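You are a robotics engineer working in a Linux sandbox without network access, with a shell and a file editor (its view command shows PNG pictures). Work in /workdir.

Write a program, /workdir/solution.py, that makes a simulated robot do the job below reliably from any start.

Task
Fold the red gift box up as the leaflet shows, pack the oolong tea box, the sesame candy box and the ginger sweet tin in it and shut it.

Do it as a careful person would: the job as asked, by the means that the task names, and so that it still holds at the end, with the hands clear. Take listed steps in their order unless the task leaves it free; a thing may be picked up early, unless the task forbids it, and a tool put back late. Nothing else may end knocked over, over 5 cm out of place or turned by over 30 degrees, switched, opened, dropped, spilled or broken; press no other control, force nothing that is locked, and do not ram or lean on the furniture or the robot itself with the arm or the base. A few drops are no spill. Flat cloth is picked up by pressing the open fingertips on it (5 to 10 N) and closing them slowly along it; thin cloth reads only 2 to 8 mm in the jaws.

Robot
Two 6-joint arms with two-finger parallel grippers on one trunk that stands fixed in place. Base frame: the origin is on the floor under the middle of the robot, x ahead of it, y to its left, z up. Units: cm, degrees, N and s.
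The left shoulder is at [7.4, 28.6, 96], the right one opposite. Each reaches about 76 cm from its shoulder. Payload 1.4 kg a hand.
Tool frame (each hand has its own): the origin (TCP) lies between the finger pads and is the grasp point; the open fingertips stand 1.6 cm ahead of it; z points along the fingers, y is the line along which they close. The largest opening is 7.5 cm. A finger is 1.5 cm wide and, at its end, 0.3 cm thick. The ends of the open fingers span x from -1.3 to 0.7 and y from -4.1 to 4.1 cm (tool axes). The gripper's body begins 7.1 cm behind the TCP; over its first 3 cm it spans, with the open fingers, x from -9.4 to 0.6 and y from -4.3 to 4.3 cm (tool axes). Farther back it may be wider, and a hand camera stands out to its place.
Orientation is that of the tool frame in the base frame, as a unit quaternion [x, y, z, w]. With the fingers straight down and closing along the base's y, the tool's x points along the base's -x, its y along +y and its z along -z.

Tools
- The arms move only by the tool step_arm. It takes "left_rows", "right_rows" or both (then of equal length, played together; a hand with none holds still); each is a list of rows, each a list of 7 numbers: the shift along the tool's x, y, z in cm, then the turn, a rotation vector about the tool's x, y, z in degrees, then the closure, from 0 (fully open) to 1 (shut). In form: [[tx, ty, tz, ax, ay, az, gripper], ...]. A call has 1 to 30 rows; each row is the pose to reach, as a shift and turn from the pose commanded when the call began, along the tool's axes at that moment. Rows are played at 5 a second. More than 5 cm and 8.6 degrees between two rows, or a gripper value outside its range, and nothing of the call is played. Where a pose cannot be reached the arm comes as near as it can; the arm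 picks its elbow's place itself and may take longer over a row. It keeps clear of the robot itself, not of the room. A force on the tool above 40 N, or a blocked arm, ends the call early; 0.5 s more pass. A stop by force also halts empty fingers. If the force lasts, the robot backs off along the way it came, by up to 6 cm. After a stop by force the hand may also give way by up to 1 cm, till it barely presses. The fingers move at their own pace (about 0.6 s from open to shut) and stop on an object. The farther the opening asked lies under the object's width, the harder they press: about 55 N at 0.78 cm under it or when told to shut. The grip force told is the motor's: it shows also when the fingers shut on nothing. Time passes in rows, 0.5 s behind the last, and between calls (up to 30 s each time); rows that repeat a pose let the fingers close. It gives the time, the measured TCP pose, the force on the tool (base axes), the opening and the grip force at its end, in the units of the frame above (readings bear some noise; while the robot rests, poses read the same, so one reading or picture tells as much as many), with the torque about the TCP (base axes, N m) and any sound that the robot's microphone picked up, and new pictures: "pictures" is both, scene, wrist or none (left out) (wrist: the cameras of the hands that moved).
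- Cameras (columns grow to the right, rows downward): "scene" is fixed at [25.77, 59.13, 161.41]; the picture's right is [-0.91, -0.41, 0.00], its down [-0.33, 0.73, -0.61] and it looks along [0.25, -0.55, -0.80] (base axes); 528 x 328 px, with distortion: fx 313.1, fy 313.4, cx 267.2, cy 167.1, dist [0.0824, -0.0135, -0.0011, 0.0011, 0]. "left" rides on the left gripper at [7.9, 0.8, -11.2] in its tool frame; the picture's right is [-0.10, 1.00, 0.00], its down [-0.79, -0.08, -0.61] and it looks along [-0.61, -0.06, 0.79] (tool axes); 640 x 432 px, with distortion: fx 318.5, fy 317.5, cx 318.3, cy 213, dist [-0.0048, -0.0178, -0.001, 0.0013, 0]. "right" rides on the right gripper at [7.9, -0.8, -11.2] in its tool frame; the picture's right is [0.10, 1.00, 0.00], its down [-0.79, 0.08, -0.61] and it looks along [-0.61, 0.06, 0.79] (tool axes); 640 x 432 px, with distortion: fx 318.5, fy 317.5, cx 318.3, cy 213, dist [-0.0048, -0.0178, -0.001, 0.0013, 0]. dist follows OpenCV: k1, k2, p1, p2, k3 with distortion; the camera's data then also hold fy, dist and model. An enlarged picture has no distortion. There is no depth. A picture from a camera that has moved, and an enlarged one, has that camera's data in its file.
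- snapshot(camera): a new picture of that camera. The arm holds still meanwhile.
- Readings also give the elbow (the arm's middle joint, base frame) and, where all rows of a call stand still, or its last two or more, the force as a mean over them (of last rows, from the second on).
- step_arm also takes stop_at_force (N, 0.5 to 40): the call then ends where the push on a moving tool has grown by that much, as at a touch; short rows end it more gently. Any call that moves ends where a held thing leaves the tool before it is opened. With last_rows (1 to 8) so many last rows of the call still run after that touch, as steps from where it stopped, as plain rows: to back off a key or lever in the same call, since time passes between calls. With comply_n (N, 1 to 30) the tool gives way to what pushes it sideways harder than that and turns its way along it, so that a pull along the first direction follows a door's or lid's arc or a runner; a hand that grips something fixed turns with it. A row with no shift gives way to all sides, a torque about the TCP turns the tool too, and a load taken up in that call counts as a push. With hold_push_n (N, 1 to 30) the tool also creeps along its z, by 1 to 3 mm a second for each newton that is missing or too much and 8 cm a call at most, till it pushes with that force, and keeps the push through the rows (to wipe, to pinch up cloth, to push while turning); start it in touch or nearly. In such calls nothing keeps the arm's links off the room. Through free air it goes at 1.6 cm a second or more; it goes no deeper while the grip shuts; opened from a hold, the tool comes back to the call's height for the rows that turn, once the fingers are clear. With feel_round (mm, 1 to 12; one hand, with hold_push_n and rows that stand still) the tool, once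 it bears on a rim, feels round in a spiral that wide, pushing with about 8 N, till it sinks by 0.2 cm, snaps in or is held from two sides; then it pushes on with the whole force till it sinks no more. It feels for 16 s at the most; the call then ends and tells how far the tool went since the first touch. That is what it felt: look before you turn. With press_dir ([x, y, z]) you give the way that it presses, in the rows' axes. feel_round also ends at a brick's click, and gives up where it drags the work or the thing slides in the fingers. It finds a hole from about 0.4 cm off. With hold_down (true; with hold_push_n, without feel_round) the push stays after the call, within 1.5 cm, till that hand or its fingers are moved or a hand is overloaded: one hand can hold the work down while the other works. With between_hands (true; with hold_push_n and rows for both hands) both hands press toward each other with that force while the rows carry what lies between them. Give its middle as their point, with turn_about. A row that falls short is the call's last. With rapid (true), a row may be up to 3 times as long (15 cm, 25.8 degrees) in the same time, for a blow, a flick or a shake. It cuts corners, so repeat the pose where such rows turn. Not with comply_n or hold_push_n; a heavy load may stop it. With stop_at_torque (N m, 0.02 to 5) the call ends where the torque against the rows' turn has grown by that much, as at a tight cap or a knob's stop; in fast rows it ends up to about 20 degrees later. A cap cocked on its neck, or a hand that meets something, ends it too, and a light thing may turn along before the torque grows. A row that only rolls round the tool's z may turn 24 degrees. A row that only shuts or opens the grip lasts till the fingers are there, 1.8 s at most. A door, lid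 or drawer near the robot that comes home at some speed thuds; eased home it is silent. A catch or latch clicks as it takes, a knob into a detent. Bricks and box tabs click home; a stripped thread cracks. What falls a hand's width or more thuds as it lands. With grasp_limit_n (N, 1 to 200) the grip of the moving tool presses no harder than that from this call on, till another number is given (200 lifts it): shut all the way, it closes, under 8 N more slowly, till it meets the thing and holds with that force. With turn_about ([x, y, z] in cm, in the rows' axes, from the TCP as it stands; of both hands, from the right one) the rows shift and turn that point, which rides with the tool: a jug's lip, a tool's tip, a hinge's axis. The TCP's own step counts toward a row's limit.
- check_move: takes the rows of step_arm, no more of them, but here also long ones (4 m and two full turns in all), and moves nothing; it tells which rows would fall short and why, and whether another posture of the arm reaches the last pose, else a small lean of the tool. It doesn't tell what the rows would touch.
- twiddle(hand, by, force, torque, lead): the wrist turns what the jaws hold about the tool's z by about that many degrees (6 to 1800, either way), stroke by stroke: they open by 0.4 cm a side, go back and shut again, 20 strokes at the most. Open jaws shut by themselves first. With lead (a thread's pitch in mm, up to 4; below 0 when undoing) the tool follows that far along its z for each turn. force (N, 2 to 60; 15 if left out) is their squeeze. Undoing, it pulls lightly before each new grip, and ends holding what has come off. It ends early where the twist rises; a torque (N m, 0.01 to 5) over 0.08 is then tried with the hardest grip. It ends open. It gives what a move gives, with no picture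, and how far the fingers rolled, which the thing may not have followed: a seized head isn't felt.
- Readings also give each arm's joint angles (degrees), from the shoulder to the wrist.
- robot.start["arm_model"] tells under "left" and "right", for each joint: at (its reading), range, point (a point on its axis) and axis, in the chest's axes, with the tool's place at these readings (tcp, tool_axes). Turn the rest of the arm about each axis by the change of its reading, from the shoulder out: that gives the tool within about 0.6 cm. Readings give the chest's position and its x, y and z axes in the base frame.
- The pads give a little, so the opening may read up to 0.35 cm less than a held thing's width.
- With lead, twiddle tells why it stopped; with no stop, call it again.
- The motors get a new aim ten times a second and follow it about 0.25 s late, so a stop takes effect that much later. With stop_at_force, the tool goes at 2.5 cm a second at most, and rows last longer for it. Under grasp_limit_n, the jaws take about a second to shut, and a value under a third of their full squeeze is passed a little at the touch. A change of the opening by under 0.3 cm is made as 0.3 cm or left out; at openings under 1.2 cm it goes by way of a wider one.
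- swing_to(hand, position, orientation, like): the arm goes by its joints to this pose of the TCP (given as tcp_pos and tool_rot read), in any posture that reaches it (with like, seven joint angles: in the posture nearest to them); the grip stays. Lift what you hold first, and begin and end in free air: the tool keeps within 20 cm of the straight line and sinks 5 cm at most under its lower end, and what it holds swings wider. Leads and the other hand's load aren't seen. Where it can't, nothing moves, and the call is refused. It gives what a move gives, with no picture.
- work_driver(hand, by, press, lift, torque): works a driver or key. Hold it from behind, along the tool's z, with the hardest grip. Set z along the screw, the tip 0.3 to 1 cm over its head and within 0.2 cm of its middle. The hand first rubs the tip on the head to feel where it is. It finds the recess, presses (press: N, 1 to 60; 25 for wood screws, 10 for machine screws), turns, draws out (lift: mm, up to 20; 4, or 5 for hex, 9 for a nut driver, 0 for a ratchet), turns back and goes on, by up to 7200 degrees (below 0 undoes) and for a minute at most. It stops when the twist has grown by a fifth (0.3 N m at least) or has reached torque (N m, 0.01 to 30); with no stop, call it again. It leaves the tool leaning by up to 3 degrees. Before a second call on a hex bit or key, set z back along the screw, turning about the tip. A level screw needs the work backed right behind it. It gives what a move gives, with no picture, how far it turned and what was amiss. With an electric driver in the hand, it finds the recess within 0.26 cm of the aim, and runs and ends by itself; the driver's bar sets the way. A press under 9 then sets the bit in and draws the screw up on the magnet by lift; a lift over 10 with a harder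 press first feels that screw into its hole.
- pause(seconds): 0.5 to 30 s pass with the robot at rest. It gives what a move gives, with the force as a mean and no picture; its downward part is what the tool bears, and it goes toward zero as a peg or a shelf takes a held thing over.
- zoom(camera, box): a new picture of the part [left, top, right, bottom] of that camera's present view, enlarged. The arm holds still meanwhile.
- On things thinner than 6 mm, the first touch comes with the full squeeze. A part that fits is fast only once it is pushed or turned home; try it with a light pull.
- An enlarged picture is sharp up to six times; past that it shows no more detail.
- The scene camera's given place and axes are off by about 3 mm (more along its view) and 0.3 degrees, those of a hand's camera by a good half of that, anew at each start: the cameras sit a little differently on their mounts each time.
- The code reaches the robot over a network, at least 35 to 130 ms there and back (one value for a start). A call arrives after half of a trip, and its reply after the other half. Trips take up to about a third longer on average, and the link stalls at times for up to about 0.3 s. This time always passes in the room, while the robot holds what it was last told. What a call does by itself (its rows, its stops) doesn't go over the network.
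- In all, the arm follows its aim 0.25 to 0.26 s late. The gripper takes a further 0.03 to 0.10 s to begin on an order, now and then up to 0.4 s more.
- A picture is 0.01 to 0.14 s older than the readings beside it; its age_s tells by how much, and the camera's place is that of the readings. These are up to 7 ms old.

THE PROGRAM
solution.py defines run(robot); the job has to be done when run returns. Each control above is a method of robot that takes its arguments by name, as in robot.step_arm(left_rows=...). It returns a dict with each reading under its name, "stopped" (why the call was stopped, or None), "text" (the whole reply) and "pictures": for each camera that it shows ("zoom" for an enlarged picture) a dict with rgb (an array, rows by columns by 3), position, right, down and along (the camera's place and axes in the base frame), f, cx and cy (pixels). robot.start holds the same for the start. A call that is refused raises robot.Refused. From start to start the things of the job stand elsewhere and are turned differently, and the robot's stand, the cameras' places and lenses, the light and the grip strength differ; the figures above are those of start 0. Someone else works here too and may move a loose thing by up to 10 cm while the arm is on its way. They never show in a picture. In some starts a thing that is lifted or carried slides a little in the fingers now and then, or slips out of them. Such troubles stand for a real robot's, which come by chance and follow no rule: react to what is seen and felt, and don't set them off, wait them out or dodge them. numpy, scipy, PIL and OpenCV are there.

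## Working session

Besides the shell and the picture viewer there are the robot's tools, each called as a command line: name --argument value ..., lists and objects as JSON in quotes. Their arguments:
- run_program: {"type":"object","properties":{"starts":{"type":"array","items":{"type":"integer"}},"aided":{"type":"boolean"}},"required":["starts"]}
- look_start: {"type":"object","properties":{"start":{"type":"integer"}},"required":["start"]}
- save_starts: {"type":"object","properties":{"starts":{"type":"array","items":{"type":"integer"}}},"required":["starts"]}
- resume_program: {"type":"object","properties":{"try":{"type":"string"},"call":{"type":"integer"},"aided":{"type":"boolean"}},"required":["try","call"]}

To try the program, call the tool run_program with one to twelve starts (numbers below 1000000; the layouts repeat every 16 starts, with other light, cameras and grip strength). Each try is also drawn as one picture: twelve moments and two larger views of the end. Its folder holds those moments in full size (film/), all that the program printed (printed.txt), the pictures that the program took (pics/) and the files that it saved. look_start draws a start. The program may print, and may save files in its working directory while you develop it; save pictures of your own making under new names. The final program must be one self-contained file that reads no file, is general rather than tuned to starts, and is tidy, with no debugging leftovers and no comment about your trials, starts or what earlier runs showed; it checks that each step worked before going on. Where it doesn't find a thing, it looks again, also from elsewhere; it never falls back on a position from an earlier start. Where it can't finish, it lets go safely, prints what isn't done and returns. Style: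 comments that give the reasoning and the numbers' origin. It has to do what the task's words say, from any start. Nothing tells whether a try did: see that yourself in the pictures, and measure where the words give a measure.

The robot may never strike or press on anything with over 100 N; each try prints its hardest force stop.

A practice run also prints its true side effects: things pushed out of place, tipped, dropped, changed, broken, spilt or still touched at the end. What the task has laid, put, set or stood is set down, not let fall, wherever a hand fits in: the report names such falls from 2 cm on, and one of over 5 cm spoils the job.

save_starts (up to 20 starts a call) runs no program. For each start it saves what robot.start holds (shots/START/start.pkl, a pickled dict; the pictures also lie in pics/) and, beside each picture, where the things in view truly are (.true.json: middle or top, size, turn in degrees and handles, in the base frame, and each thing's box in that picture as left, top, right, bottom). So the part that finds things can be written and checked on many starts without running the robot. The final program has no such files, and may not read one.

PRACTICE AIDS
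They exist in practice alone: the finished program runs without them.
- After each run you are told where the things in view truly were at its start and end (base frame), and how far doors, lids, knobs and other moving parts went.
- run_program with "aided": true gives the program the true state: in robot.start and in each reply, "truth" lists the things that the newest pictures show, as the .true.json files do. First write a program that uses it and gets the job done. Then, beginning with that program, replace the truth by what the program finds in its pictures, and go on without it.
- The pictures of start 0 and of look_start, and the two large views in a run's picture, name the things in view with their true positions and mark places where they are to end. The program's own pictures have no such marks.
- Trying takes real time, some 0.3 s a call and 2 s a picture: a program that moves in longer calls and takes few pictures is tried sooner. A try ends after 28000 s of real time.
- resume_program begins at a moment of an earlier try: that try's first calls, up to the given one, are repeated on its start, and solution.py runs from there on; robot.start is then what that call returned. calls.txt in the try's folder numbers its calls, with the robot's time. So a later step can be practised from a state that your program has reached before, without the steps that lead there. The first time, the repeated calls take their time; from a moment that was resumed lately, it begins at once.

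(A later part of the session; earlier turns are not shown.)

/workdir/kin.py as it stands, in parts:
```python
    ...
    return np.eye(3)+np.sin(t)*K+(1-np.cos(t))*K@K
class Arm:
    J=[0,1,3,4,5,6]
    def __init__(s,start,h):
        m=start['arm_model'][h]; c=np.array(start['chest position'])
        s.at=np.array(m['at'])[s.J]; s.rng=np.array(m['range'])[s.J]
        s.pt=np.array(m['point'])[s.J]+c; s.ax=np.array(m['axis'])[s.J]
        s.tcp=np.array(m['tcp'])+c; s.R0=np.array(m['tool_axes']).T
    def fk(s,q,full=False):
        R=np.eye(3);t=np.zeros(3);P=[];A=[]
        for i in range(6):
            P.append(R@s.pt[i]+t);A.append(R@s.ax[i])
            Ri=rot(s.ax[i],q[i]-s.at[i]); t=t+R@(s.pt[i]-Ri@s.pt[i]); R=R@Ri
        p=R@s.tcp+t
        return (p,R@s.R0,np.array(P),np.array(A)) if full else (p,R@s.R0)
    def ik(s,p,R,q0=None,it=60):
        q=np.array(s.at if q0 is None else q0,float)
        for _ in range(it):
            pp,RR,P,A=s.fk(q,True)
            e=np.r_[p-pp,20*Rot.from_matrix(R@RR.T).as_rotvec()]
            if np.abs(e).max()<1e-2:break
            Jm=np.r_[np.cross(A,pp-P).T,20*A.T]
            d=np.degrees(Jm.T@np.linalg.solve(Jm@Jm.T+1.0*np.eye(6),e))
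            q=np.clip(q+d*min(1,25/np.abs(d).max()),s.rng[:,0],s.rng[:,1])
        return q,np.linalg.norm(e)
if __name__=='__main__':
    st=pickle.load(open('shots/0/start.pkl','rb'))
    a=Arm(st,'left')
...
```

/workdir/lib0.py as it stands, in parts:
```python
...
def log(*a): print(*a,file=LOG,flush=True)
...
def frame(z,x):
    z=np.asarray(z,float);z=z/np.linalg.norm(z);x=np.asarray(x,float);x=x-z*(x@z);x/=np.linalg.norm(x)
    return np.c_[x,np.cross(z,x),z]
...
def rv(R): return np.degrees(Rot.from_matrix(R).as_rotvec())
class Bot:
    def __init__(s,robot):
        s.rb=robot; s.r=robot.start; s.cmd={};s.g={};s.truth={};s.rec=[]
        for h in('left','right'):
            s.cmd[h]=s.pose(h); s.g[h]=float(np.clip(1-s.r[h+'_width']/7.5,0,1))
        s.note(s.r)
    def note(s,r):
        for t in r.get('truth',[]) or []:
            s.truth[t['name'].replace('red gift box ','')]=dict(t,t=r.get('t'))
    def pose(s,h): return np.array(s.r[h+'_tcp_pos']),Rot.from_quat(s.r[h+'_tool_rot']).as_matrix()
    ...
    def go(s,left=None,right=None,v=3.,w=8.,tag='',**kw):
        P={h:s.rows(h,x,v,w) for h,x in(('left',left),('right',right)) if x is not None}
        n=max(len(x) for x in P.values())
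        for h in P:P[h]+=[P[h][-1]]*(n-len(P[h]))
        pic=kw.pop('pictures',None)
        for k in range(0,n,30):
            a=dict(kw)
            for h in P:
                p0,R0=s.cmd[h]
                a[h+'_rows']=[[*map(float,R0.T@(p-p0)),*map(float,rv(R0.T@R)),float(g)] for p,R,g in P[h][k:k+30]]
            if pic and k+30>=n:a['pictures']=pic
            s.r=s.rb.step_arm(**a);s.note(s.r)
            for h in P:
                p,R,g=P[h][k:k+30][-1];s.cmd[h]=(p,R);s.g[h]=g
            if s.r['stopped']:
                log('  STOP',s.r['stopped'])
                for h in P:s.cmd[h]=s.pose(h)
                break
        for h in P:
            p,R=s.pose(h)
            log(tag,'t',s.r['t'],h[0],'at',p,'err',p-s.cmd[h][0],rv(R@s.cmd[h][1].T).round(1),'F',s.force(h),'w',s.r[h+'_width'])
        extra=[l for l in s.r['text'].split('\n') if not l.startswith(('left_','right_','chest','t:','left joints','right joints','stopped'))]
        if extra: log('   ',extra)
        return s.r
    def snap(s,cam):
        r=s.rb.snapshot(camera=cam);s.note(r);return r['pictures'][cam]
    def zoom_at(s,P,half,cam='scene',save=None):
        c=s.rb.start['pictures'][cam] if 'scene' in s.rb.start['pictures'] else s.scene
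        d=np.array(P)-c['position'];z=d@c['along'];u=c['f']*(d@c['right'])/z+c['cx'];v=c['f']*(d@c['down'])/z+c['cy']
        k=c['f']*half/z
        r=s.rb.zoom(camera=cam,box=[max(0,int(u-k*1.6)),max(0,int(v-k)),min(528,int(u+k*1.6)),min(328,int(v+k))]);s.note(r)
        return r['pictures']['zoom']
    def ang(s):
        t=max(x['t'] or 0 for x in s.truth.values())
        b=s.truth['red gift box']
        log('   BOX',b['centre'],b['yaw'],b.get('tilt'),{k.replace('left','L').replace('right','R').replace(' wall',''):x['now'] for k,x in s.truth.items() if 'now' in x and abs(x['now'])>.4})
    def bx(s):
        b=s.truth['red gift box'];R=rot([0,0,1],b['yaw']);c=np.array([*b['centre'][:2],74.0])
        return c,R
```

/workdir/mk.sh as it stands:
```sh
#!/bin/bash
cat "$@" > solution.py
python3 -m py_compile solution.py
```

```bash
cd /workdir; cat > mos.py <<'E'
import sys,glob
from PIL import Image,ImageDraw
# usage: mos.py cols width files...
c=int(sys.argv[1]);w=int(sys.argv[2]);F=sys.argv[3:]
h=int(w*.66);W=Image.new('RGB',(w*c,h*((len(F)+c-1)//c)))
for i,f in enumerate(F):
    im=Image.open(f);im=im.resize((w,int(im.size[1]*w/im.size[0])),Image.LANCZOS);ImageDraw.Draw(im).text((3,3),f.split('/')[-1][:-4],fill=(0,255,255))
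    W.paste(im,(w*(i%c),h*(i//c)))
W.save('v.png')
E
R=$(ls -d runs/* | tail -1); cat $R/log.txt; python3 mos.py 3 528 $R/pics/*zoom.png
```

```text
still t 1.2 l at [30.55 13.33 99.03] err [0.01 0.01 0.  ] [0. 0. 0.] F [ 0.1 -0.6  0. ] w 7.5
still t 1.2 r at [ 24.95 -47.79  98.16] err [0. 0. 0.] [0. 0. 0.] F [0.1 0.1 0.2] w 7.5
 t 2.7 r at [ 30.02 -35.19 100.12] err [ 0.02 -0.19  0.12] [-0.2 -0.3 -0. ] F [-2.6  0.3 -0.6] w 7.5
 t 4.1 l at [35.91 20.03 92.36] err [-0.09  0.03  0.36] [-0.2 -0.2 -0.1] F [0.2 0.4 0.7] w 7.5
[16.2, 19.4, 0.0, 94.7, 65.6, 89.9, 16.1]
 t 5.3 l at [36.06 19.97 84.25] err [ 0.06 -0.03  0.25] [-0.2 -0.5 -0. ] F [-0.5  0.2  1.9] w 7.5
[16.2, 25.2, 0.0, 105.8, 48.4, 89.9, 16.2]
 t 6.6 l at [42.18 10.55 84.07] err [0.18 0.55 0.07] [-0.3 -0.2  0.1] F [-5.3  2.1  0.8] w 7.5
[25.5, 44.6, 0.0, 74.6, 60.5, 89.8, 25.6]
 t 8.4 l at [30.01 10.03 83.85] err [ 0.01  0.03 -0.15] [0.3 0.4 0.4] F [ 2.2 -2.4 -0.6] w 7.5
[40.3, 26.0, 0.0, 105.9, 48.6, 89.9, -4.3]
 t 10.2 l at [36.1  24.89 83.75] err [ 0.1  -0.11 -0.25] [0.2 0.2 0.3] F [ 0.4 -1.6  0.7] w 7.5
[17.6, 18.3, 0.0, 117.3, 44.7, 90.1, -72.1]
 t 14.2 l at [35.96 15.07 83.9 ] err [-0.04  0.07 -0.1 ] [ 0.1  0.1 -0.2] F [-1.8  1.  -0.9] w 7.5
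[19.7, 24.7, 0.0, 107.6, 47.9, 90.0, 64.5]
 t 16.2 l at [40.05 15.06 83.91] err [ 0.05  0.06 -0.09] [0.  0.6 0.4] F [ 2.1 -0.7  0.5] w 7.5
[26.7, 15.7, 0.0, 122.5, 15.2, 102.9, 24.0]
 t 17.9 l at [35.85 14.93 84.16] err [-0.15 -0.07  0.16] [ 0.2 -0.6  0.1] F [-4.2  0.5  0.4] w 7.5
[9.3, 25.0, 0.0, 114.5, 33.5, 55.8, 11.4]
 t 19.5 l at [35.84 20.18 91.62] err [-0.16  0.18 -0.38] [-0.1  0.2  0. ] F [-3.   1.6 -1.4] w 7.5
[15.9, 19.9, 0.0, 95.7, 64.6, 89.8, 15.9]
 t 20.9 l at [36.23 20.13 80.1 ] err [0.23 0.13 0.1 ] [-0.1 -0.3  0.1] F [ 1.  -0.1  2. ] w 0.0
 t 23.9 l at [36.09 20.09 79.82] err [ 0.09  0.09 -0.18] [-0.   0.3  0.3] F [ 2.5 -1.7 -2. ] w 0.0
 t 25.5 l at [35.98 20.07 79.81] err [-0.02  0.07 -0.19] [-0.   0.2 -0. ] F [ 1.1  0.4 -0.2] w 7.5
 t 28.9 l at [36.12 19.89 80.07] err [ 0.12 -0.11  0.07] [-0.1 -0.3 -0.5] F [0.8 0.4 0.3] w 0.0
  STOP stopped in row 8 (left hand): the force on the tool changed by as much as was asked; the commanded pose now lies on the row's line, as far along as the tool got
touch t 31.0 l at [36.08 19.91 78.34] err [0. 0. 0.] [0. 0. 0.] F [-0.6 -0.6 -0.4] w 0.0
still t 32.2 l at [36.1  19.95 78.35] err [0.02 0.04 0.01] [0. 0. 0.] F [-0.8  0.4 -0.3] w 0.0
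push t 34.7 l at [36.31 19.87 75.83] err [ 0.23 -0.04 -2.51] [-0.2 -0.5  0. ] F [ 1.6 -1.   5.8] w 0.0
still t 35.9 l at [36.32 19.87 75.84] err [ 0.24 -0.04 -2.5 ] [-0.2 -0.5  0. ] F [-0.3 -0.2  3.2] w 0.0
up3 t 36.6 l at [35.99 20.   77.98] err [-0.09  0.09 -3.36] [0.1 0.3 0. ] F [-0.3 -0.5 -0.9] w 0.0
```

View /workdir/v.png

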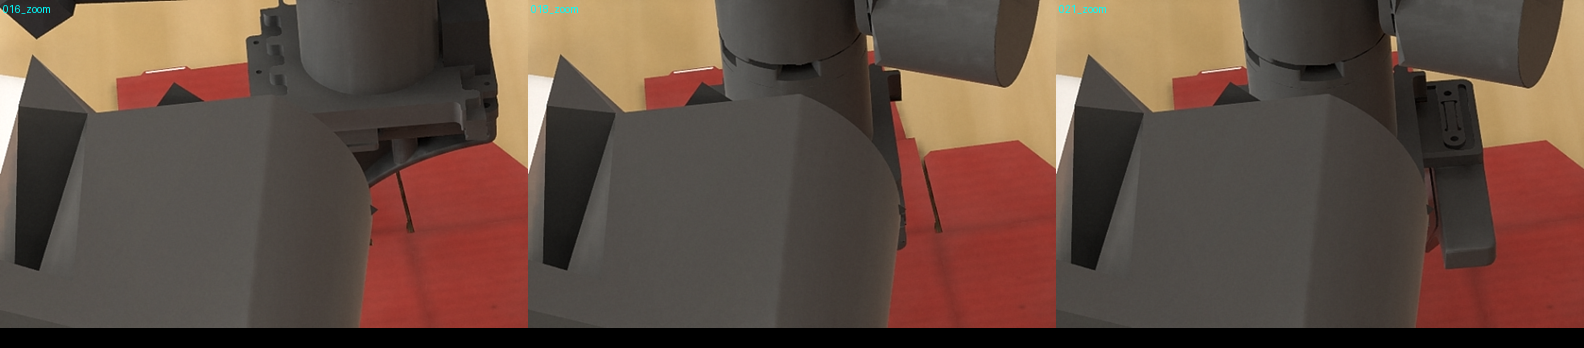

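```bash
cd /workdir; cat > model0.py <<'E'
import numpy as np,cv2
from scipy.spatial.transform import Rotation as Rot
def mirror(P): return [(-x,y) for x,y in P][::-1]
def sym(P): return P+mirror(P)
OUT=[(0,-12.15),(.5,-12.3),(.85,-12.65),(1.0,-13.2),(10.1,-13.2),(10.1,-13.0),(13.6,-12.75),(16.05,-11.4),(16.05,-7.1),(15.7,-6.75),(10.3,-6.75),(10.3,-6.55),(17.25,-6.55),(17.25,-6.15),(24.55,-5.85),(24.55,5.85),(17.25,6.15),(17.25,6.55),(10.3,6.55),(10.3,6.75),(15.7,6.75),(16.05,7.1),(16.05,11.45),(13.6,12.8),(10.1,13.05),(10.1,13.3),(9.3,13.4),(10.7,13.8),(12.2,14.8),(13.8,16.7),(15.15,18.8),(15.15,23.0),(9.35,25.1),(9.35,25.8),(8.85,25.8),(8.85,29.6),(8.67,30.52),(8.15,31.3),(7.37,31.82),(6.45,32.0)]
OUT=np.array(sym(OUT)[:-1])
def project(c,P):
    d=P-c['position'];z=d@c['along'];x=d@c['right']/z;y=d@c['down']/z
    if c.get('dist') is not None:
        k1,k2,p1,p2,k3=c['dist'];r2=x*x+y*y;k=1+r2*(k1+r2*(k2+r2*k3))
        x,y=x*k+2*p1*x*y+p2*(r2+2*x*x),y*k+p1*(r2+2*y*y)+2*p2*x*y
    return np.stack([c['f']*x+c['cx'],c.get('fy',c['f'])*y+c['cy']],-1)
E
cat > t1.py <<'E'
import pickle,sys
from model0 import *
from scipy.optimize import least_squares
from scipy.ndimage import map_coordinates
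np.set_printoptions(precision=2,suppress=True,linewidth=200)
O=pickle.load(open(sys.argv[1],'rb'))
c0=np.array([36.2,15.2,74.28]);R0=Rot.from_euler('z',-87,degrees=True).as_matrix()
pts=[];tan=[]
for a,b in zip(OUT,np.roll(OUT,-1,0)):
    L=np.linalg.norm(b-a)
    if L<1.2 or (abs(abs(a[1])-6.65)<.12 and abs(abs(b[1])-6.65)<.12):continue
    for t in np.arange(.3,L-.29,.4): pts.append(a+(b-a)*t/L);tan.append((b-a)/L)
pts=np.c_[pts,np.zeros(len(pts))]@R0.T+c0;tan=np.c_[tan,np.zeros(len(tan))]@R0.T
nrm=np.cross(tan,[0,0,1])
for i,r in enumerate(O):
    c=r['pictures']['left'];im=c['rgb'].astype(float)
    tcp=np.array(r['left_tcp_pos'])
    g=cv2.GaussianBlur(im[...,1],(0,0),.7);rr=cv2.GaussianBlur(im[...,0],(0,0),.7)
    P0=pts.copy(); P0[((c['position']-pts)*nrm).sum(1)>0,2]=74.0
    def cam(x):
        R=Rot.from_rotvec(np.radians(x[3:])).as_matrix();d=dict(c)
        for k in('right','down','along'):d[k]=R@c[k]
        d['position']=tcp+x[:3]+R@(c['position']-tcp);return d
    x=np.zeros(6)
    for W in(30,20,12,8,4,3,3):
        cc=cam(x);u=project(cc,P0);n=project(cc,P0+.05*nrm)-u;t=project(cc,P0+.05*tan)-u;t/=np.linalg.norm(t,axis=1)[:,None];n-=t*(n*t).sum(1)[:,None];n/=np.linalg.norm(n,axis=1)[:,None]
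        s=np.arange(-W-3,W+3.01,.5);S=u[:,None]+n[:,None]*s[None,:,None]
        G=map_coordinates(g,[S[...,1],S[...,0]],order=1);RR=map_coordinates(rr,[S[...,1],S[...,0]],order=1)
        D=G[:,7:-5]-G[:,5:-7];ok=((RR[:,:-12]>1.9*G[:,:-12])&(G[:,12:]>80)&(RR[:,12:]>1.1*G[:,12:]))
        D=D*ok;k=D.argmax(1);good=(D.max(1)>8)&((P0-cc['position'])@cc['along']>3)
        tgt=u+n*s[6:-6][k][:,None]
        f=lambda x:np.r_[((project(cam(x),P0)-tgt)*n).sum(1)[good],x[:3]*.3,x[3:]*.1]
        x=least_squares(f,x,loss='cauchy',f_scale=max(.7,W/5)).x
    print(i,tcp,good.sum(),'res',np.median(np.abs(f(x))).round(2),'dpos',x[:3],'drot',x[3:])
    v=c['rgb'].copy()
    for q in project(cam(x),P0)[good]:cv2.circle(v,tuple(np.round(q).astype(int)),1,(0,255,255),-1)
    cv2.imwrite(f'/tmp/f{i}.png',v[...,::-1])
E
python3 t1.py runs/004_start4/o.pkl; python3 mos.py 4 400 /tmp/f[0-9].png
```

```text
0 [35.91 20.03 92.36] 193 res 0.01 dpos [ 0.23  0.31 -0.17] drot [ 0.66  0.06 -0.62]
1 [36.06 19.97 84.25] 112 res 0.03 dpos [ 0.31  0.33 -0.06] drot [ 0.74  0.2  -0.68]
2 [42.18 10.55 84.07] 132 res 0.03 dpos [ 0.44  0.47 -0.36] drot [ 0.67 -0.27 -0.71]
3 [30.01 10.03 83.85] 106 res 0.02 dpos [ 0.64  0.22 -0.49] drot [ 0.79 -0.4  -0.04]
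4 [36.1  24.89 83.75] 110 res 0.05 dpos [ 0.16 -0.35 -0.22] drot [ 0.39  0.06 -0.22]
5 [35.96 15.07 83.9 ] 195 res 0.02 dpos [ 0.18  0.71 -0.33] drot [ 0.77  0.03 -0.6 ]
6 [40.05 15.06 83.91] 167 res 0.01 dpos [ 0.32  0.58 -0.22] drot [ 0.9   0.4  -0.08]
7 [35.85 14.93 84.16] 161 res 0.01 dpos [ 0.37  0.27 -0.52] drot [ 1.29 -0.3  -0.46]
8 [35.84 20.18 91.62] 186 res 0.01 dpos [ 0.42  0.26 -0.33] drot [ 0.06 -0.17 -0.43]
9 [36.31 19.87 75.83] 96 res 0.03 dpos [ 0.39  0.36 -0.21] drot [ 0.66  0.1  -0.61]
```

View /workdir/v.png

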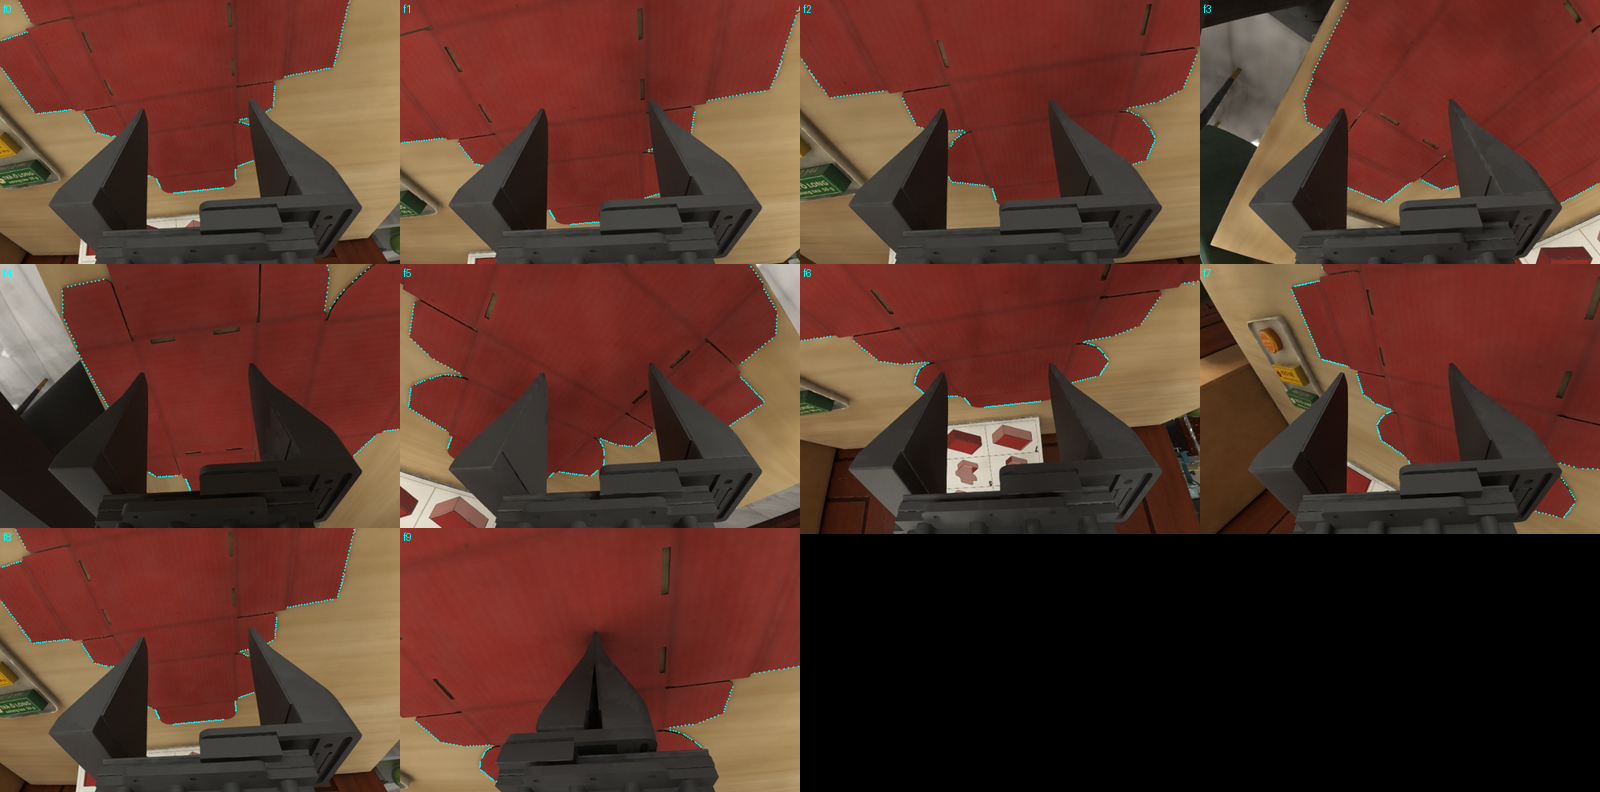

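```bash
cd /workdir; cat >> lib0.py <<'E'
def tiltdir(az,t):
    return np.array([np.sin(np.radians(t))*np.cos(np.radians(az)),np.sin(np.radians(t))*np.sin(np.radians(az)),-np.cos(np.radians(t))])
def mkT(b):
    c,Rb=b.bx()
    def T(tip,R,g=None):
        Rw=Rb@R; return (c+Rb@np.array(tip,float)-1.6*Rw[:,2],Rw,g)
    return T
def look(b,cams=('scene',)):
    for c in cams:b.snap(c)
    b.ang()
E
cat > e2.py <<'E'
def run(robot):
    b=Bot(robot);T=mkT(b)
    # box frame: +X = robot's right, +Y = away from robot
    RH=frame(tiltdir(150,30),[0,-1,0])
    RL=frame(tiltdir(0,40),[0,-1,0])
    b.go(left=[T([-26.5,0,12],RL,1)],right=[T([0,0,12],RH,1)])
    b.go(left=[T([-26.0,0,2],RL,1)],right=[T([0,0,2],RH,1)],pictures='wrist')
    b.go(left=[T([-26.0,0,-.3],RL,1)],right=[T([0,0,-.8],RH,1)],v=.5,tag='down')
    for x in(-25,-24.5,-24,-23.5):
        b.go(left=[T([x,0,-.2],RL,1)],v=.3,tag='in%.1f'%x)
    b.zoom_at(b.pose('left')[0],5);b.snap('left');b.ang()
    for x,z in((-23.5,.5),(-23.3,1.2),(-22.5,2),(-21,3),(-18,3),(-15,3),(-13,4),(-11,5),(-9,5)):
        b.go(left=[T([x,0,z],RL,1)],v=.4,tag='up%.1f'%z,pictures='both');b.ang()
    b.go(left=[T([-20,0,6],RL,1)],v=1,pictures='both');b.ang()
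    robot.pause(seconds=10);look(b)
E
./mk.sh lib0.py e2.py; cat > last.sh <<'E'
#!/bin/bash
R=$(ls -d /workdir/runs/* | sort -t/ -k4 -n | tail -1); echo $R
E
chmod +x last.sh
```

```text
(no output)
```

run_program --starts '[14]' --aided true

```text
start 14: the program ran to its end; ended at 39 s after 21 calls; force stops 0; side effects: gift box is still touched; picture: runs/005_start14/film.png
truly, at the start (base frame, cm): red gift box middle [35.1, 17.5, 74.1], turned -98.0 degrees; oolong tea box middle [26.9, -28.1, 75.5], turned -78.0 degrees; red gift box inside top [35.5, 17.5, 74.3], turned -98.0 degrees; sesame candy box middle [34.4, -26.6, 75.3], turned -78.0 degrees; ginger sweet tin middle [42.0, -25.0, 75.3], turned -78.0 degrees; red gift box right front ear middle [23.8, 6.1, 74.1], turned to -0.0 degrees (shut 90.0, open 0.0); red gift box right outer wall middle [33.2, 3.9, 74.1], turned to 0.0 degrees (shut 90.0, open 0.0); gift tray middle [34.4, -26.6, 74.7], turned -78.0 degrees; red gift box right wall top middle [32.7, 0.2, 74.1], turned to 0.0 degrees (shut 90.0, open 0.0); red gift box right inner wall middle [32.2, -3.4, 74.1], turned to 0.0 degrees (shut 90.0, open 0.0); red gift box front wall middle [25.4, 18.9, 74.1], turned to 0.0 degrees (shut 90.0, open 0.0); red gift box right back ear middle [42.9, 3.5, 74.1], turned to 0.0 degrees (shut 90.0, open 0.0); red gift box back wall middle [44.8, 16.2, 74.1], turned to -0.0 degrees (shut 90.0, open 0.0); red gift box right lid wing middle [52.9, 3.2, 74.1], turned to 0.0 degrees (shut 90.0, open 0.0); red gift box left front ear middle [27.3, 31.6, 74.1], turned to -0.0 degrees (shut 90.0, open 0.0); red gift box left outer wall middle [37.0, 31.2, 74.1], turned to 0.0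 degrees (shut 90.0, open 0.0)
truly, at the end (base frame, cm): red gift box middle [35.2, 17.8, 74.1], turned -98.0 degrees; oolong tea box middle [26.9, -28.1, 75.5], turned -78.0 degrees; red gift box inside top [35.6, 17.7, 74.3], turned -98.0 degrees; sesame candy box middle [34.4, -26.6, 75.3], turned -78.0 degrees; ginger sweet tin middle [42.0, -25.0, 75.3], turned -78.0 degrees; red gift box left wall top middle [37.6, 35.1, 74.2], turned to -0.0 degrees (shut 90.0, open 0.0); red gift box left inner wall middle [38.2, 38.7, 74.1], turned to 0.0 degrees (shut 90.0, open 0.0); red gift box left outer wall middle [37.1, 31.4, 74.2], turned to 0.0 degrees (shut 90.0, open 0.0); red gift box back wall middle [44.9, 16.4, 74.1], turned to -0.0 degrees (shut 90.0, open 0.0); red gift box front wall middle [25.5, 19.1, 74.2], turned to 0.0 degrees (shut 90.0, open 0.0); red gift box right outer wall middle [33.3, 4.2, 74.1], turned to 0.0 degrees (shut 90.0, open 0.0); red gift box left front ear middle [27.4, 31.9, 74.2], turned to 0.0 degrees (shut 90.0, open 0.0); red gift box left back ear middle [46.6, 29.2, 74.2], turned to 0.0 degrees (shut 90.0, open 0.0); red gift box right back ear middle [43.0, 3.7, 74.2], turned to 0.0 degrees (shut 90.0, open 0.0); red gift box right front ear middle [23.9, 6.4, 74.2], turned to 0.0 degrees (shut 90.0, open 0.0); red gift box right wall top middle [32.8, 0.5, 74.1], turned to -0.0 degrees (shut 90.0, open 0.0)
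truly, parts that move: red gift box right front ear turns from 90 (shut) to 0 (open) degrees: -0 at the start, -0 to -0 on the way, 0 at the end; red gift box right outer wall turns from 90 (shut) to 0 (open) degrees: 0 at the start, 0 to 0 on the way, 0 at the end; red gift box right wall top turns from 90 (shut) to 0 (open) degrees: 0 at the start, 0 to 0 on the way, -0 at the end; red gift box right inner wall turns from 90 (shut) to 0 (open) degrees: 0 at the start, 0 to 0 on the way, 0 at the end; red gift box front wall turns from 90 (shut) to 0 (open) degrees: 0 at the start, 0 to 0 on the way, 0 at the end; red gift box right back ear turns from 90 (shut) to 0 (open) degrees: 0 at the start, 0 to 0 on the way, 0 at the end; red gift box back wall turns from 90 (shut) to 0 (open) degrees: -0 at the start, -0 to -0 on the way, -0 at the end; red gift box right lid wing turns from 90 (shut) to 0 (open) degrees: 0 at the start, 0 to 0 on the way, 0 at the end
```

```bash
cd /workdir; R=$(./last.sh); cat $R/log.txt; python3 mos.py 4 400 $R/pics/*zoom.png $(ls $R/pics/*left.png | tail -n +3|head -11)
```

```text
 t 3.6 l at [38.15 41.99 87.89] err [-0.78 -2.77  0.66] [ 3.4 -0.5  1. ] F [-2.5 -0.7 -0.6] w 0.0
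 t 3.6 r at [34.46 16.47 87.34] err [-0.15 -0.4  -0.05] [-0.3  0.4  0.1] F [-0.5 -2.  -0.6] w 0.0
    ['left hand out of reach, approached as far as the arm can: row 15 (row 15: joint 4 at its end (1 is at the shoulder); short by 3.2 cm and 3.0 degrees)']
 t 5.0 l at [38.09 41.93 77.95] err [-0.77 -2.34  0.72] [ 3.3 -0.6  0.9] F [-3.  -1.4  1. ] w 0.0
 t 5.0 r at [34.84 16.82 77.72] err [ 0.23 -0.05  0.33] [ 0.1  0.  -0.1] F [-0.9 -1.5  1.1] w 0.0
down t 6.8 l at [37.97 41.84 75.67] err [-0.89 -2.43  0.74] [ 3.1 -0.3  0.8] F [-2.  -0.6  1.5] w 0.0
down t 6.8 r at [34.88 17.27 76.33] err [0.27 0.4  1.74] [ 0.9 -0.3  0.1] F [-1.5 -3.4  4.9] w 0.0
in-25.0 t 8.1 l at [37.93 41.36 75.68] err [-0.79 -1.92  0.65] [ 3.4 -0.6  1. ] F [1.2 2.3 0.1] w 0.0
in-24.5 t 9.1 l at [37.88 40.95 75.67] err [-0.77 -1.83  0.64] [ 3.3 -0.7  1. ] F [1.4 1.1 0.5] w 0.0
in-24.0 t 10.1 l at [37.86 40.42 75.68] err [-0.72 -1.86  0.65] [ 3.3 -0.7  1. ] F [0.8 2.3 0.7] w 0.0
in-23.5 t 11.0 l at [37.83 39.82 75.66] err [-0.68 -1.97  0.63] [ 3.3 -0.8  0.8] F [2.3 1.5 1.3] w 0.0
   BOX [35.2, 17.7, 74.1] -98.0 0 {}
up0.5 t 12.1 l at [37.62 39.62 75.72] err [-0.89 -2.17 -0.01] [ 3.1 -0.4  0.9] F [ 1.5  1.2 -1. ] w 0.0
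   BOX [35.2, 17.7, 74.1] -98.0 0 {}
up1.2 t 13.1 l at [37.68 39.33 76.4 ] err [-0.81 -2.26 -0.03] [ 3.1 -0.5  0.8] F [ 0.9  1.5 -0.5] w 0.0
   BOX [35.2, 17.7, 74.1] -98.0 0 {}
up2.0 t 14.3 l at [37.48 38.52 77.22] err [-0.89 -2.28 -0.01] [ 2.9 -0.2  0.7] F [ 0.4  1.6 -0.7] w 0.0
   BOX [35.2, 17.7, 74.1] -98.0 0 {}
up3.0 t 15.9 l at [37.2  36.86 78.25] err [-0.97 -2.45  0.02] [ 2.9 -0.2  0.7] F [ 1.8  1.9 -0.1] w 0.0
   BOX [35.2, 17.7, 74.1] -98.0 0 {}
up3.0 t 18.1 l at [36.86 33.91 78.12] err [-0.89 -2.43 -0.11] [ 2.9 -0.1  0.8] F [ 0.8  1.3 -0.7] w 0.0
   BOX [35.2, 17.7, 74.1] -98.0 0 {}
up3.0 t 20.3 l at [36.54 31.01 78.09] err [-0.79 -2.36 -0.14] [ 2.9 -0.1  0.8] F [ 1.7  1.4 -0.4] w 0.0
   BOX [35.2, 17.7, 74.1] -98.0 0 {}
up4.0 t 22.1 l at [36.36 29.01 78.83] err [-0.69 -2.38 -0.4 ] [ 3.1 -0.2  0.8] F [ 1.1 -0.3 -1. ] w 0.0
   BOX [35.2, 17.7, 74.1] -98.0 0 {}
up5.0 t 23.8 l at [36.1  26.97 79.63] err [-0.67 -2.44 -0.6 ] [ 3.1 -0.1  0.7] F [1.3 0.  0.5] w 0.0
   BOX [35.2, 17.7, 74.1] -98.0 0 {}
up5.0 t 25.6 l at [35.8  24.9  79.66] err [-0.7  -2.53 -0.57] [ 3.1 -0.2  0.8] F [ 1.9  1.5 -1.5] w 0.0
   BOX [35.2, 17.7, 74.1] -98.0 0 {}
 t 28.6 l at [37.34 35.66 81.42] err [-0.69 -2.66  0.19] [ 2.8 -0.8  0.9] F [-2.  -0.7  1. ] w 0.0
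   BOX [35.2, 17.8, 74.1] -98.0 0 {}
   BOX [35.2, 17.8, 74.1] -98.0 0 {}
```

View /workdir/v.png

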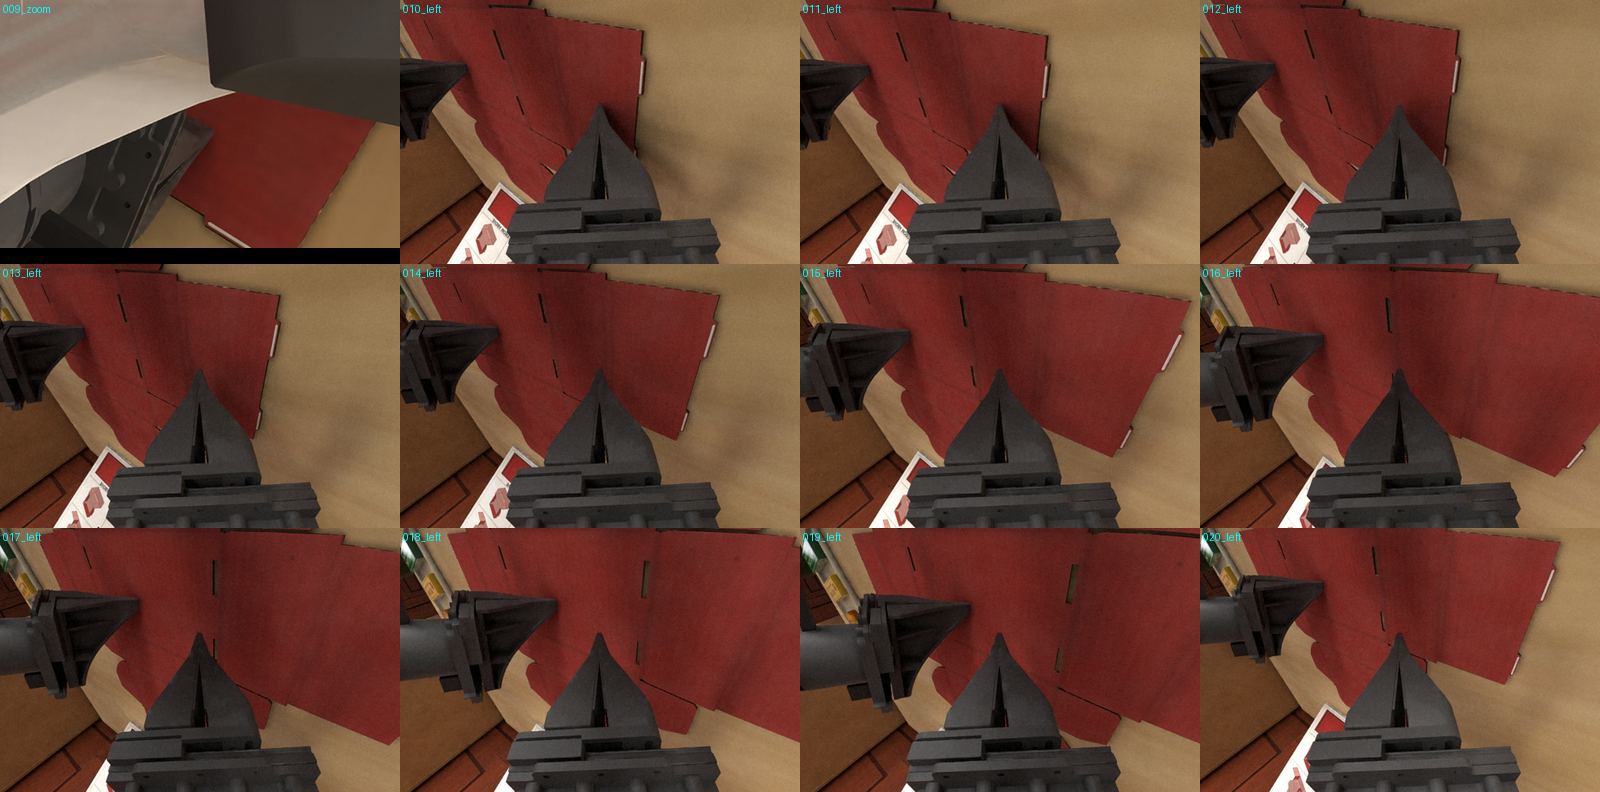

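```bash
cd /workdir; python3 - <<'E'
s=open('lib0.py').read()
k=open('kin.py').read()
arm=k[k.index('class Arm'):k.index("if __name__")]
arm=arm.replace("m=start['arm_model'][h]; c=np.array(start['chest position'])","m=start.get('arm_model',ARM0)[h]; c=np.array(start['chest position'])")
import pickle
am=pickle.load(open('shots/0/start.pkl','rb'))['arm_model']
s=s.replace('class Bot:','ARM0='+repr(am)+'\n'+arm+'class Bot:')
s=s.replace("        s.note(s.r)\n    def note","        s.note(s.r); s.arm={h:Arm(s.r,h) for h in s.cmd}; s.scene=None\n    def q(s,h): return np.array(s.r[h+'_joint angles'])[Arm.J]\n    def note")
s=s.replace("        n=max(len(x) for x in P.values())\n","""        for h in P:
            q=s.q(h)
            for i,(p,R,g) in enumerate(P[h]):
                q,e=s.arm[h].ik(p,R,q)
                if e>.1:
                    log('  UNREACH',tag,h,i,p,'e',round(e,2),q.round(0)); pp,RR=s.arm[h].fk(np.clip(q,s.arm[h].rng[:,0]+1,s.arm[h].rng[:,1]-1));P[h][i]=(pp,RR,g)
        n=max(len(x) for x in P.values())
""")
s=s.replace("""        c=s.rb.start['pictures'][cam] if 'scene' in s.rb.start['pictures'] else s.scene
""","""        if s.scene is None: s.scene=s.rb.start['pictures'].get('scene') if 'arm_model' in s.rb.start else s.snap('scene')
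        c=s.scene
""")
s=s.replace("    def snap(s,cam):","""    def fly(s,h,tgt,**kw):
        q0=s.arm[h].ik(*s.cmd[h],s.q(h))[0];q1,e=s.arm[h].ik(tgt[0],tgt[1],q0)
        if e>.1: log('  FLY UNREACH',h,e,q1.round(0));q1=np.clip(q1,s.arm[h].rng[:,0]+1,s.arm[h].rng[:,1]-1)
        n=int(np.abs(q1-q0).max()/5)+1
        return [(*s.arm[h].fk(q0+(q1-q0)*i/n),tgt[2] if len(tgt)>2 else None) for i in range(1,n+1)]
    def snap(s,cam):""")
s=s.replace("        if extra: log('   ',extra)","        if extra: log('   ',extra)\n        if 'out of reach' in s.r['text']:\n            for h in P:s.cmd[h]=s.pose(h)")
open('lib0.py','w').write(s)
s=open('e2.py').read()
s=s.replace("b.go(left=[T([-26.5,0,12],RL,1)],right=[T([0,0,12],RH,1)])","b.go(left=b.fly('left',T([-26.5,0,6],RL,1)),right=b.fly('right',T([0,0,6],RH,1)))")
s=s.replace("b.zoom_at(b.pose('left')[0],5);b.snap('left')","b.snap('right');b.snap('left')")
open('e2.py','w').write(s)
E
./mk.sh lib0.py e2.py
```

```text
(no output)
```

run_program --starts '[14]' --aided true

```text
start 14: the program ran to its end; ended at 40 s after 21 calls; force stops 0; side effects: gift box is still touched; picture: runs/006_start14/film.png
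truly, at the start (base frame, cm): red gift box middle [35.1, 17.5, 74.1], turned -98.0 degrees; oolong tea box middle [26.9, -28.1, 75.5], turned -78.0 degrees; red gift box inside top [35.5, 17.5, 74.3], turned -98.0 degrees; sesame candy box middle [34.4, -26.6, 75.3], turned -78.0 degrees; ginger sweet tin middle [42.0, -25.0, 75.3], turned -78.0 degrees; red gift box right front ear middle [23.8, 6.1, 74.1], turned to -0.0 degrees (shut 90.0, open 0.0); red gift box right outer wall middle [33.2, 3.9, 74.1], turned to 0.0 degrees (shut 90.0, open 0.0); gift tray middle [34.4, -26.6, 74.7], turned -78.0 degrees; red gift box right wall top middle [32.7, 0.2, 74.1], turned to 0.0 degrees (shut 90.0, open 0.0); red gift box right inner wall middle [32.2, -3.4, 74.1], turned to 0.0 degrees (shut 90.0, open 0.0); red gift box front wall middle [25.4, 18.9, 74.1], turned to 0.0 degrees (shut 90.0, open 0.0); red gift box right back ear middle [42.9, 3.5, 74.1], turned to 0.0 degrees (shut 90.0, open 0.0); red gift box back wall middle [44.8, 16.2, 74.1], turned to -0.0 degrees (shut 90.0, open 0.0); red gift box right lid wing middle [52.9, 3.2, 74.1], turned to 0.0 degrees (shut 90.0, open 0.0); red gift box left front ear middle [27.3, 31.6, 74.1], turned to -0.0 degrees (shut 90.0, open 0.0); red gift box left outer wall middle [37.0, 31.2, 74.1], turned to 0.0 degrees (shut 90.0, open 0.0)
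truly, at the end (base frame, cm): red gift box middle [35.3, 18.0, 74.1], turned -98.0 degrees; oolong tea box middle [26.9, -28.1, 75.5], turned -78.0 degrees; red gift box inside top [35.7, 17.9, 74.3], turned -98.0 degrees; sesame candy box middle [34.4, -26.6, 75.3], turned -78.0 degrees; ginger sweet tin middle [42.0, -25.0, 75.3], turned -78.0 degrees; red gift box left inner wall middle [38.3, 39.0, 74.2], turned to -0.0 degrees (shut 90.0, open 0.0); red gift box left wall top middle [37.8, 35.3, 74.2], turned to 0.0 degrees (shut 90.0, open 0.0); red gift box back wall middle [45.1, 16.6, 74.1], turned to -0.0 degrees (shut 90.0, open 0.0); red gift box left outer wall middle [37.3, 31.6, 74.2], turned to 0.0 degrees (shut 90.0, open 0.0); red gift box front wall middle [25.7, 19.4, 74.2], turned to 0.0 degrees (shut 90.0, open 0.0); red gift box right outer wall middle [33.4, 4.4, 74.1], turned to 0.0 degrees (shut 90.0, open 0.0); red gift box left back ear middle [46.7, 29.4, 74.2], turned to 0.0 degrees (shut 90.0, open 0.0); red gift box left front ear middle [27.6, 32.1, 74.2], turned to 0.0 degrees (shut 90.0, open 0.0); red gift box right back ear middle [43.1, 3.9, 74.2], turned to 0.0 degrees (shut 90.0, open 0.0); red gift box right front ear middle [23.9, 6.6, 74.2], turned to 0.0 degrees (shut 90.0, open 0.0); red gift box right wall top middle [32.9, 0.7, 74.1], turned to -0.0 degrees (shut 90.0, open 0.0)
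truly, parts that move: red gift box right front ear turns from 90 (shut) to 0 (open) degrees: -0 at the start, -0 to -0 on the way, 0 at the end; red gift box right outer wall turns from 90 (shut) to 0 (open) degrees: 0 at the start, 0 to 0 on the way, 0 at the end; red gift box right wall top turns from 90 (shut) to 0 (open) degrees: 0 at the start, 0 to 0 on the way, -0 at the end; red gift box right inner wall turns from 90 (shut) to 0 (open) degrees: 0 at the start, 0 to 0 on the way, 0 at the end; red gift box front wall turns from 90 (shut) to 0 (open) degrees: 0 at the start, 0 to 0 on the way, 0 at the end; red gift box right back ear turns from 90 (shut) to 0 (open) degrees: 0 at the start, 0 to 0 on the way, 0 at the end; red gift box back wall turns from 90 (shut) to 0 (open) degrees: -0 at the start, -0 to -0 on the way, -0 at the end; red gift box right lid wing turns from 90 (shut) to 0 (open) degrees: 0 at the start, 0 to 0 on the way, 0 at the end
```

```bash
cd /workdir; R=$(./last.sh); cat $R/log.txt; python3 mos.py 4 400 $(ls $R/pics/*left.png | tail -n +2|head -12)
```

```text
 t 5.0 l at [38.89 44.8  81.27] err [-0.03  0.05  0.05] [ 0.7 -0.2 -0.1] F [-1.6 -0.2 -0.2] w 0.0
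 t 5.0 r at [34.45 16.57 81.38] err [-0.16 -0.3  -0.01] [-0.3  0.1 -0. ] F [ 0.2 -1.2  0.7] w 0.0
 t 6.0 l at [38.85 44.31 77.48] err [-0.01  0.04  0.25] [ 0.6 -0.3 -0.2] F [-1.2 -0.1  0.4] w 0.0
 t 6.0 r at [34.67 16.71 77.78] err [ 0.06 -0.16  0.39] [ 0.1 -0.1 -0.1] F [ 0.  -0.4  1. ] w 0.0
down t 7.8 l at [38.72 44.26 75.36] err [-0.14 -0.01  0.43] [ 0.3  0.2 -0.1] F [-2.3 -0.9  2.3] w 0.0
down t 7.8 r at [34.95 17.41 76.35] err [0.34 0.54 1.76] [ 1.5 -0.7  0.1] F [-1.2 -2.5  3.6] w 0.0
in-25.0 t 9.1 l at [38.75 43.92 75.36] err [0.03 0.64 0.33] [ 0.6 -0.4  0.2] F [0.7 3.1 1.6] w 0.0
in-24.5 t 10.1 l at [38.77 43.5  75.37] err [0.12 0.72 0.34] [ 0.7 -0.7  0.2] F [3.2 3.6 0.9] w 0.0
in-24.0 t 11.1 l at [38.74 43.1  75.36] err [0.16 0.82 0.33] [ 0.9 -0.8  0.3] F [1.2 4.1 1.5] w 0.0
in-23.5 t 12.0 l at [38.74 43.02 75.36] err [0.23 1.23 0.33] [ 1.3 -1.4  0.4] F [2.  5.  2.2] w 0.0
   BOX [35.3, 18.0, 74.1] -98.0 0 {}
up0.5 t 13.1 l at [38.75 43.01 75.4 ] err [ 0.24  1.22 -0.33] [ 1.6 -1.5  0.1] F [2.8 4.8 0.7] w 0.0
   BOX [35.3, 18.0, 74.1] -98.0 0 {}
up1.2 t 14.1 l at [38.41 42.   76.02] err [-0.08  0.41 -0.41] [ 0.7 -0.2 -0.4] F [ 0.   1.5 -1.4] w 0.0
   BOX [35.3, 18.0, 74.1] -98.0 0 {}
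up2.0 t 15.3 l at [38.24 41.07 76.93] err [-0.13  0.27 -0.3 ] [ 0.   0.2 -0.1] F [ 0.5  1.  -1.5] w 0.0
   BOX [35.3, 18.0, 74.1] -98.0 0 {}
up3.0 t 16.9 l at [37.99 39.4  78.03] err [-0.18  0.09 -0.2 ] [-0.1  0.3 -0. ] F [ 0.5 -0.1 -0.4] w 0.0
   BOX [35.3, 18.0, 74.1] -98.0 0 {}
up3.0 t 19.1 l at [37.53 36.43 78.06] err [-0.22  0.09 -0.17] [-0.1  0.4  0. ] F [ 4.1  2.5 -1.5] w 0.0
   BOX [35.3, 18.0, 74.1] -98.0 0 {}
up3.0 t 21.3 l at [37.2  33.53 78.17] err [-0.13  0.16 -0.06] [0.1 0.4 0. ] F [ 1.   1.  -0.8] w 0.0
   BOX [35.3, 18.0, 74.1] -98.0 0 {}
up4.0 t 23.1 l at [36.97 31.6  79.06] err [-0.08  0.21 -0.17] [0.1 0.4 0. ] F [0.  1.  0.1] w 0.0
   BOX [35.3, 18.0, 74.1] -98.0 0 {}
up5.0 t 24.8 l at [36.8  29.53 80.01] err [ 0.03  0.12 -0.22] [ 0.2  0.2 -0. ] F [ 0.7  0.8 -0.4] w 0.0
   BOX [35.3, 18.0, 74.1] -98.0 0 {}
up5.0 t 26.6 l at [36.46 27.51 80.13] err [-0.04  0.08 -0.1 ] [ 0.2  0.2 -0. ] F [ 0.4  1.  -0.7] w 0.0
   BOX [35.3, 18.0, 74.1] -98.0 0 {}
 t 29.6 l at [38.13 38.32 81.29] err [ 0.1  -0.    0.06] [-0.  -0.4  0.1] F [-3.8 -2.   1.3] w 0.0
   BOX [35.3, 18.0, 74.1] -98.0 0 {}
   BOX [35.3, 18.0, 74.1] -98.0 0 {}
```

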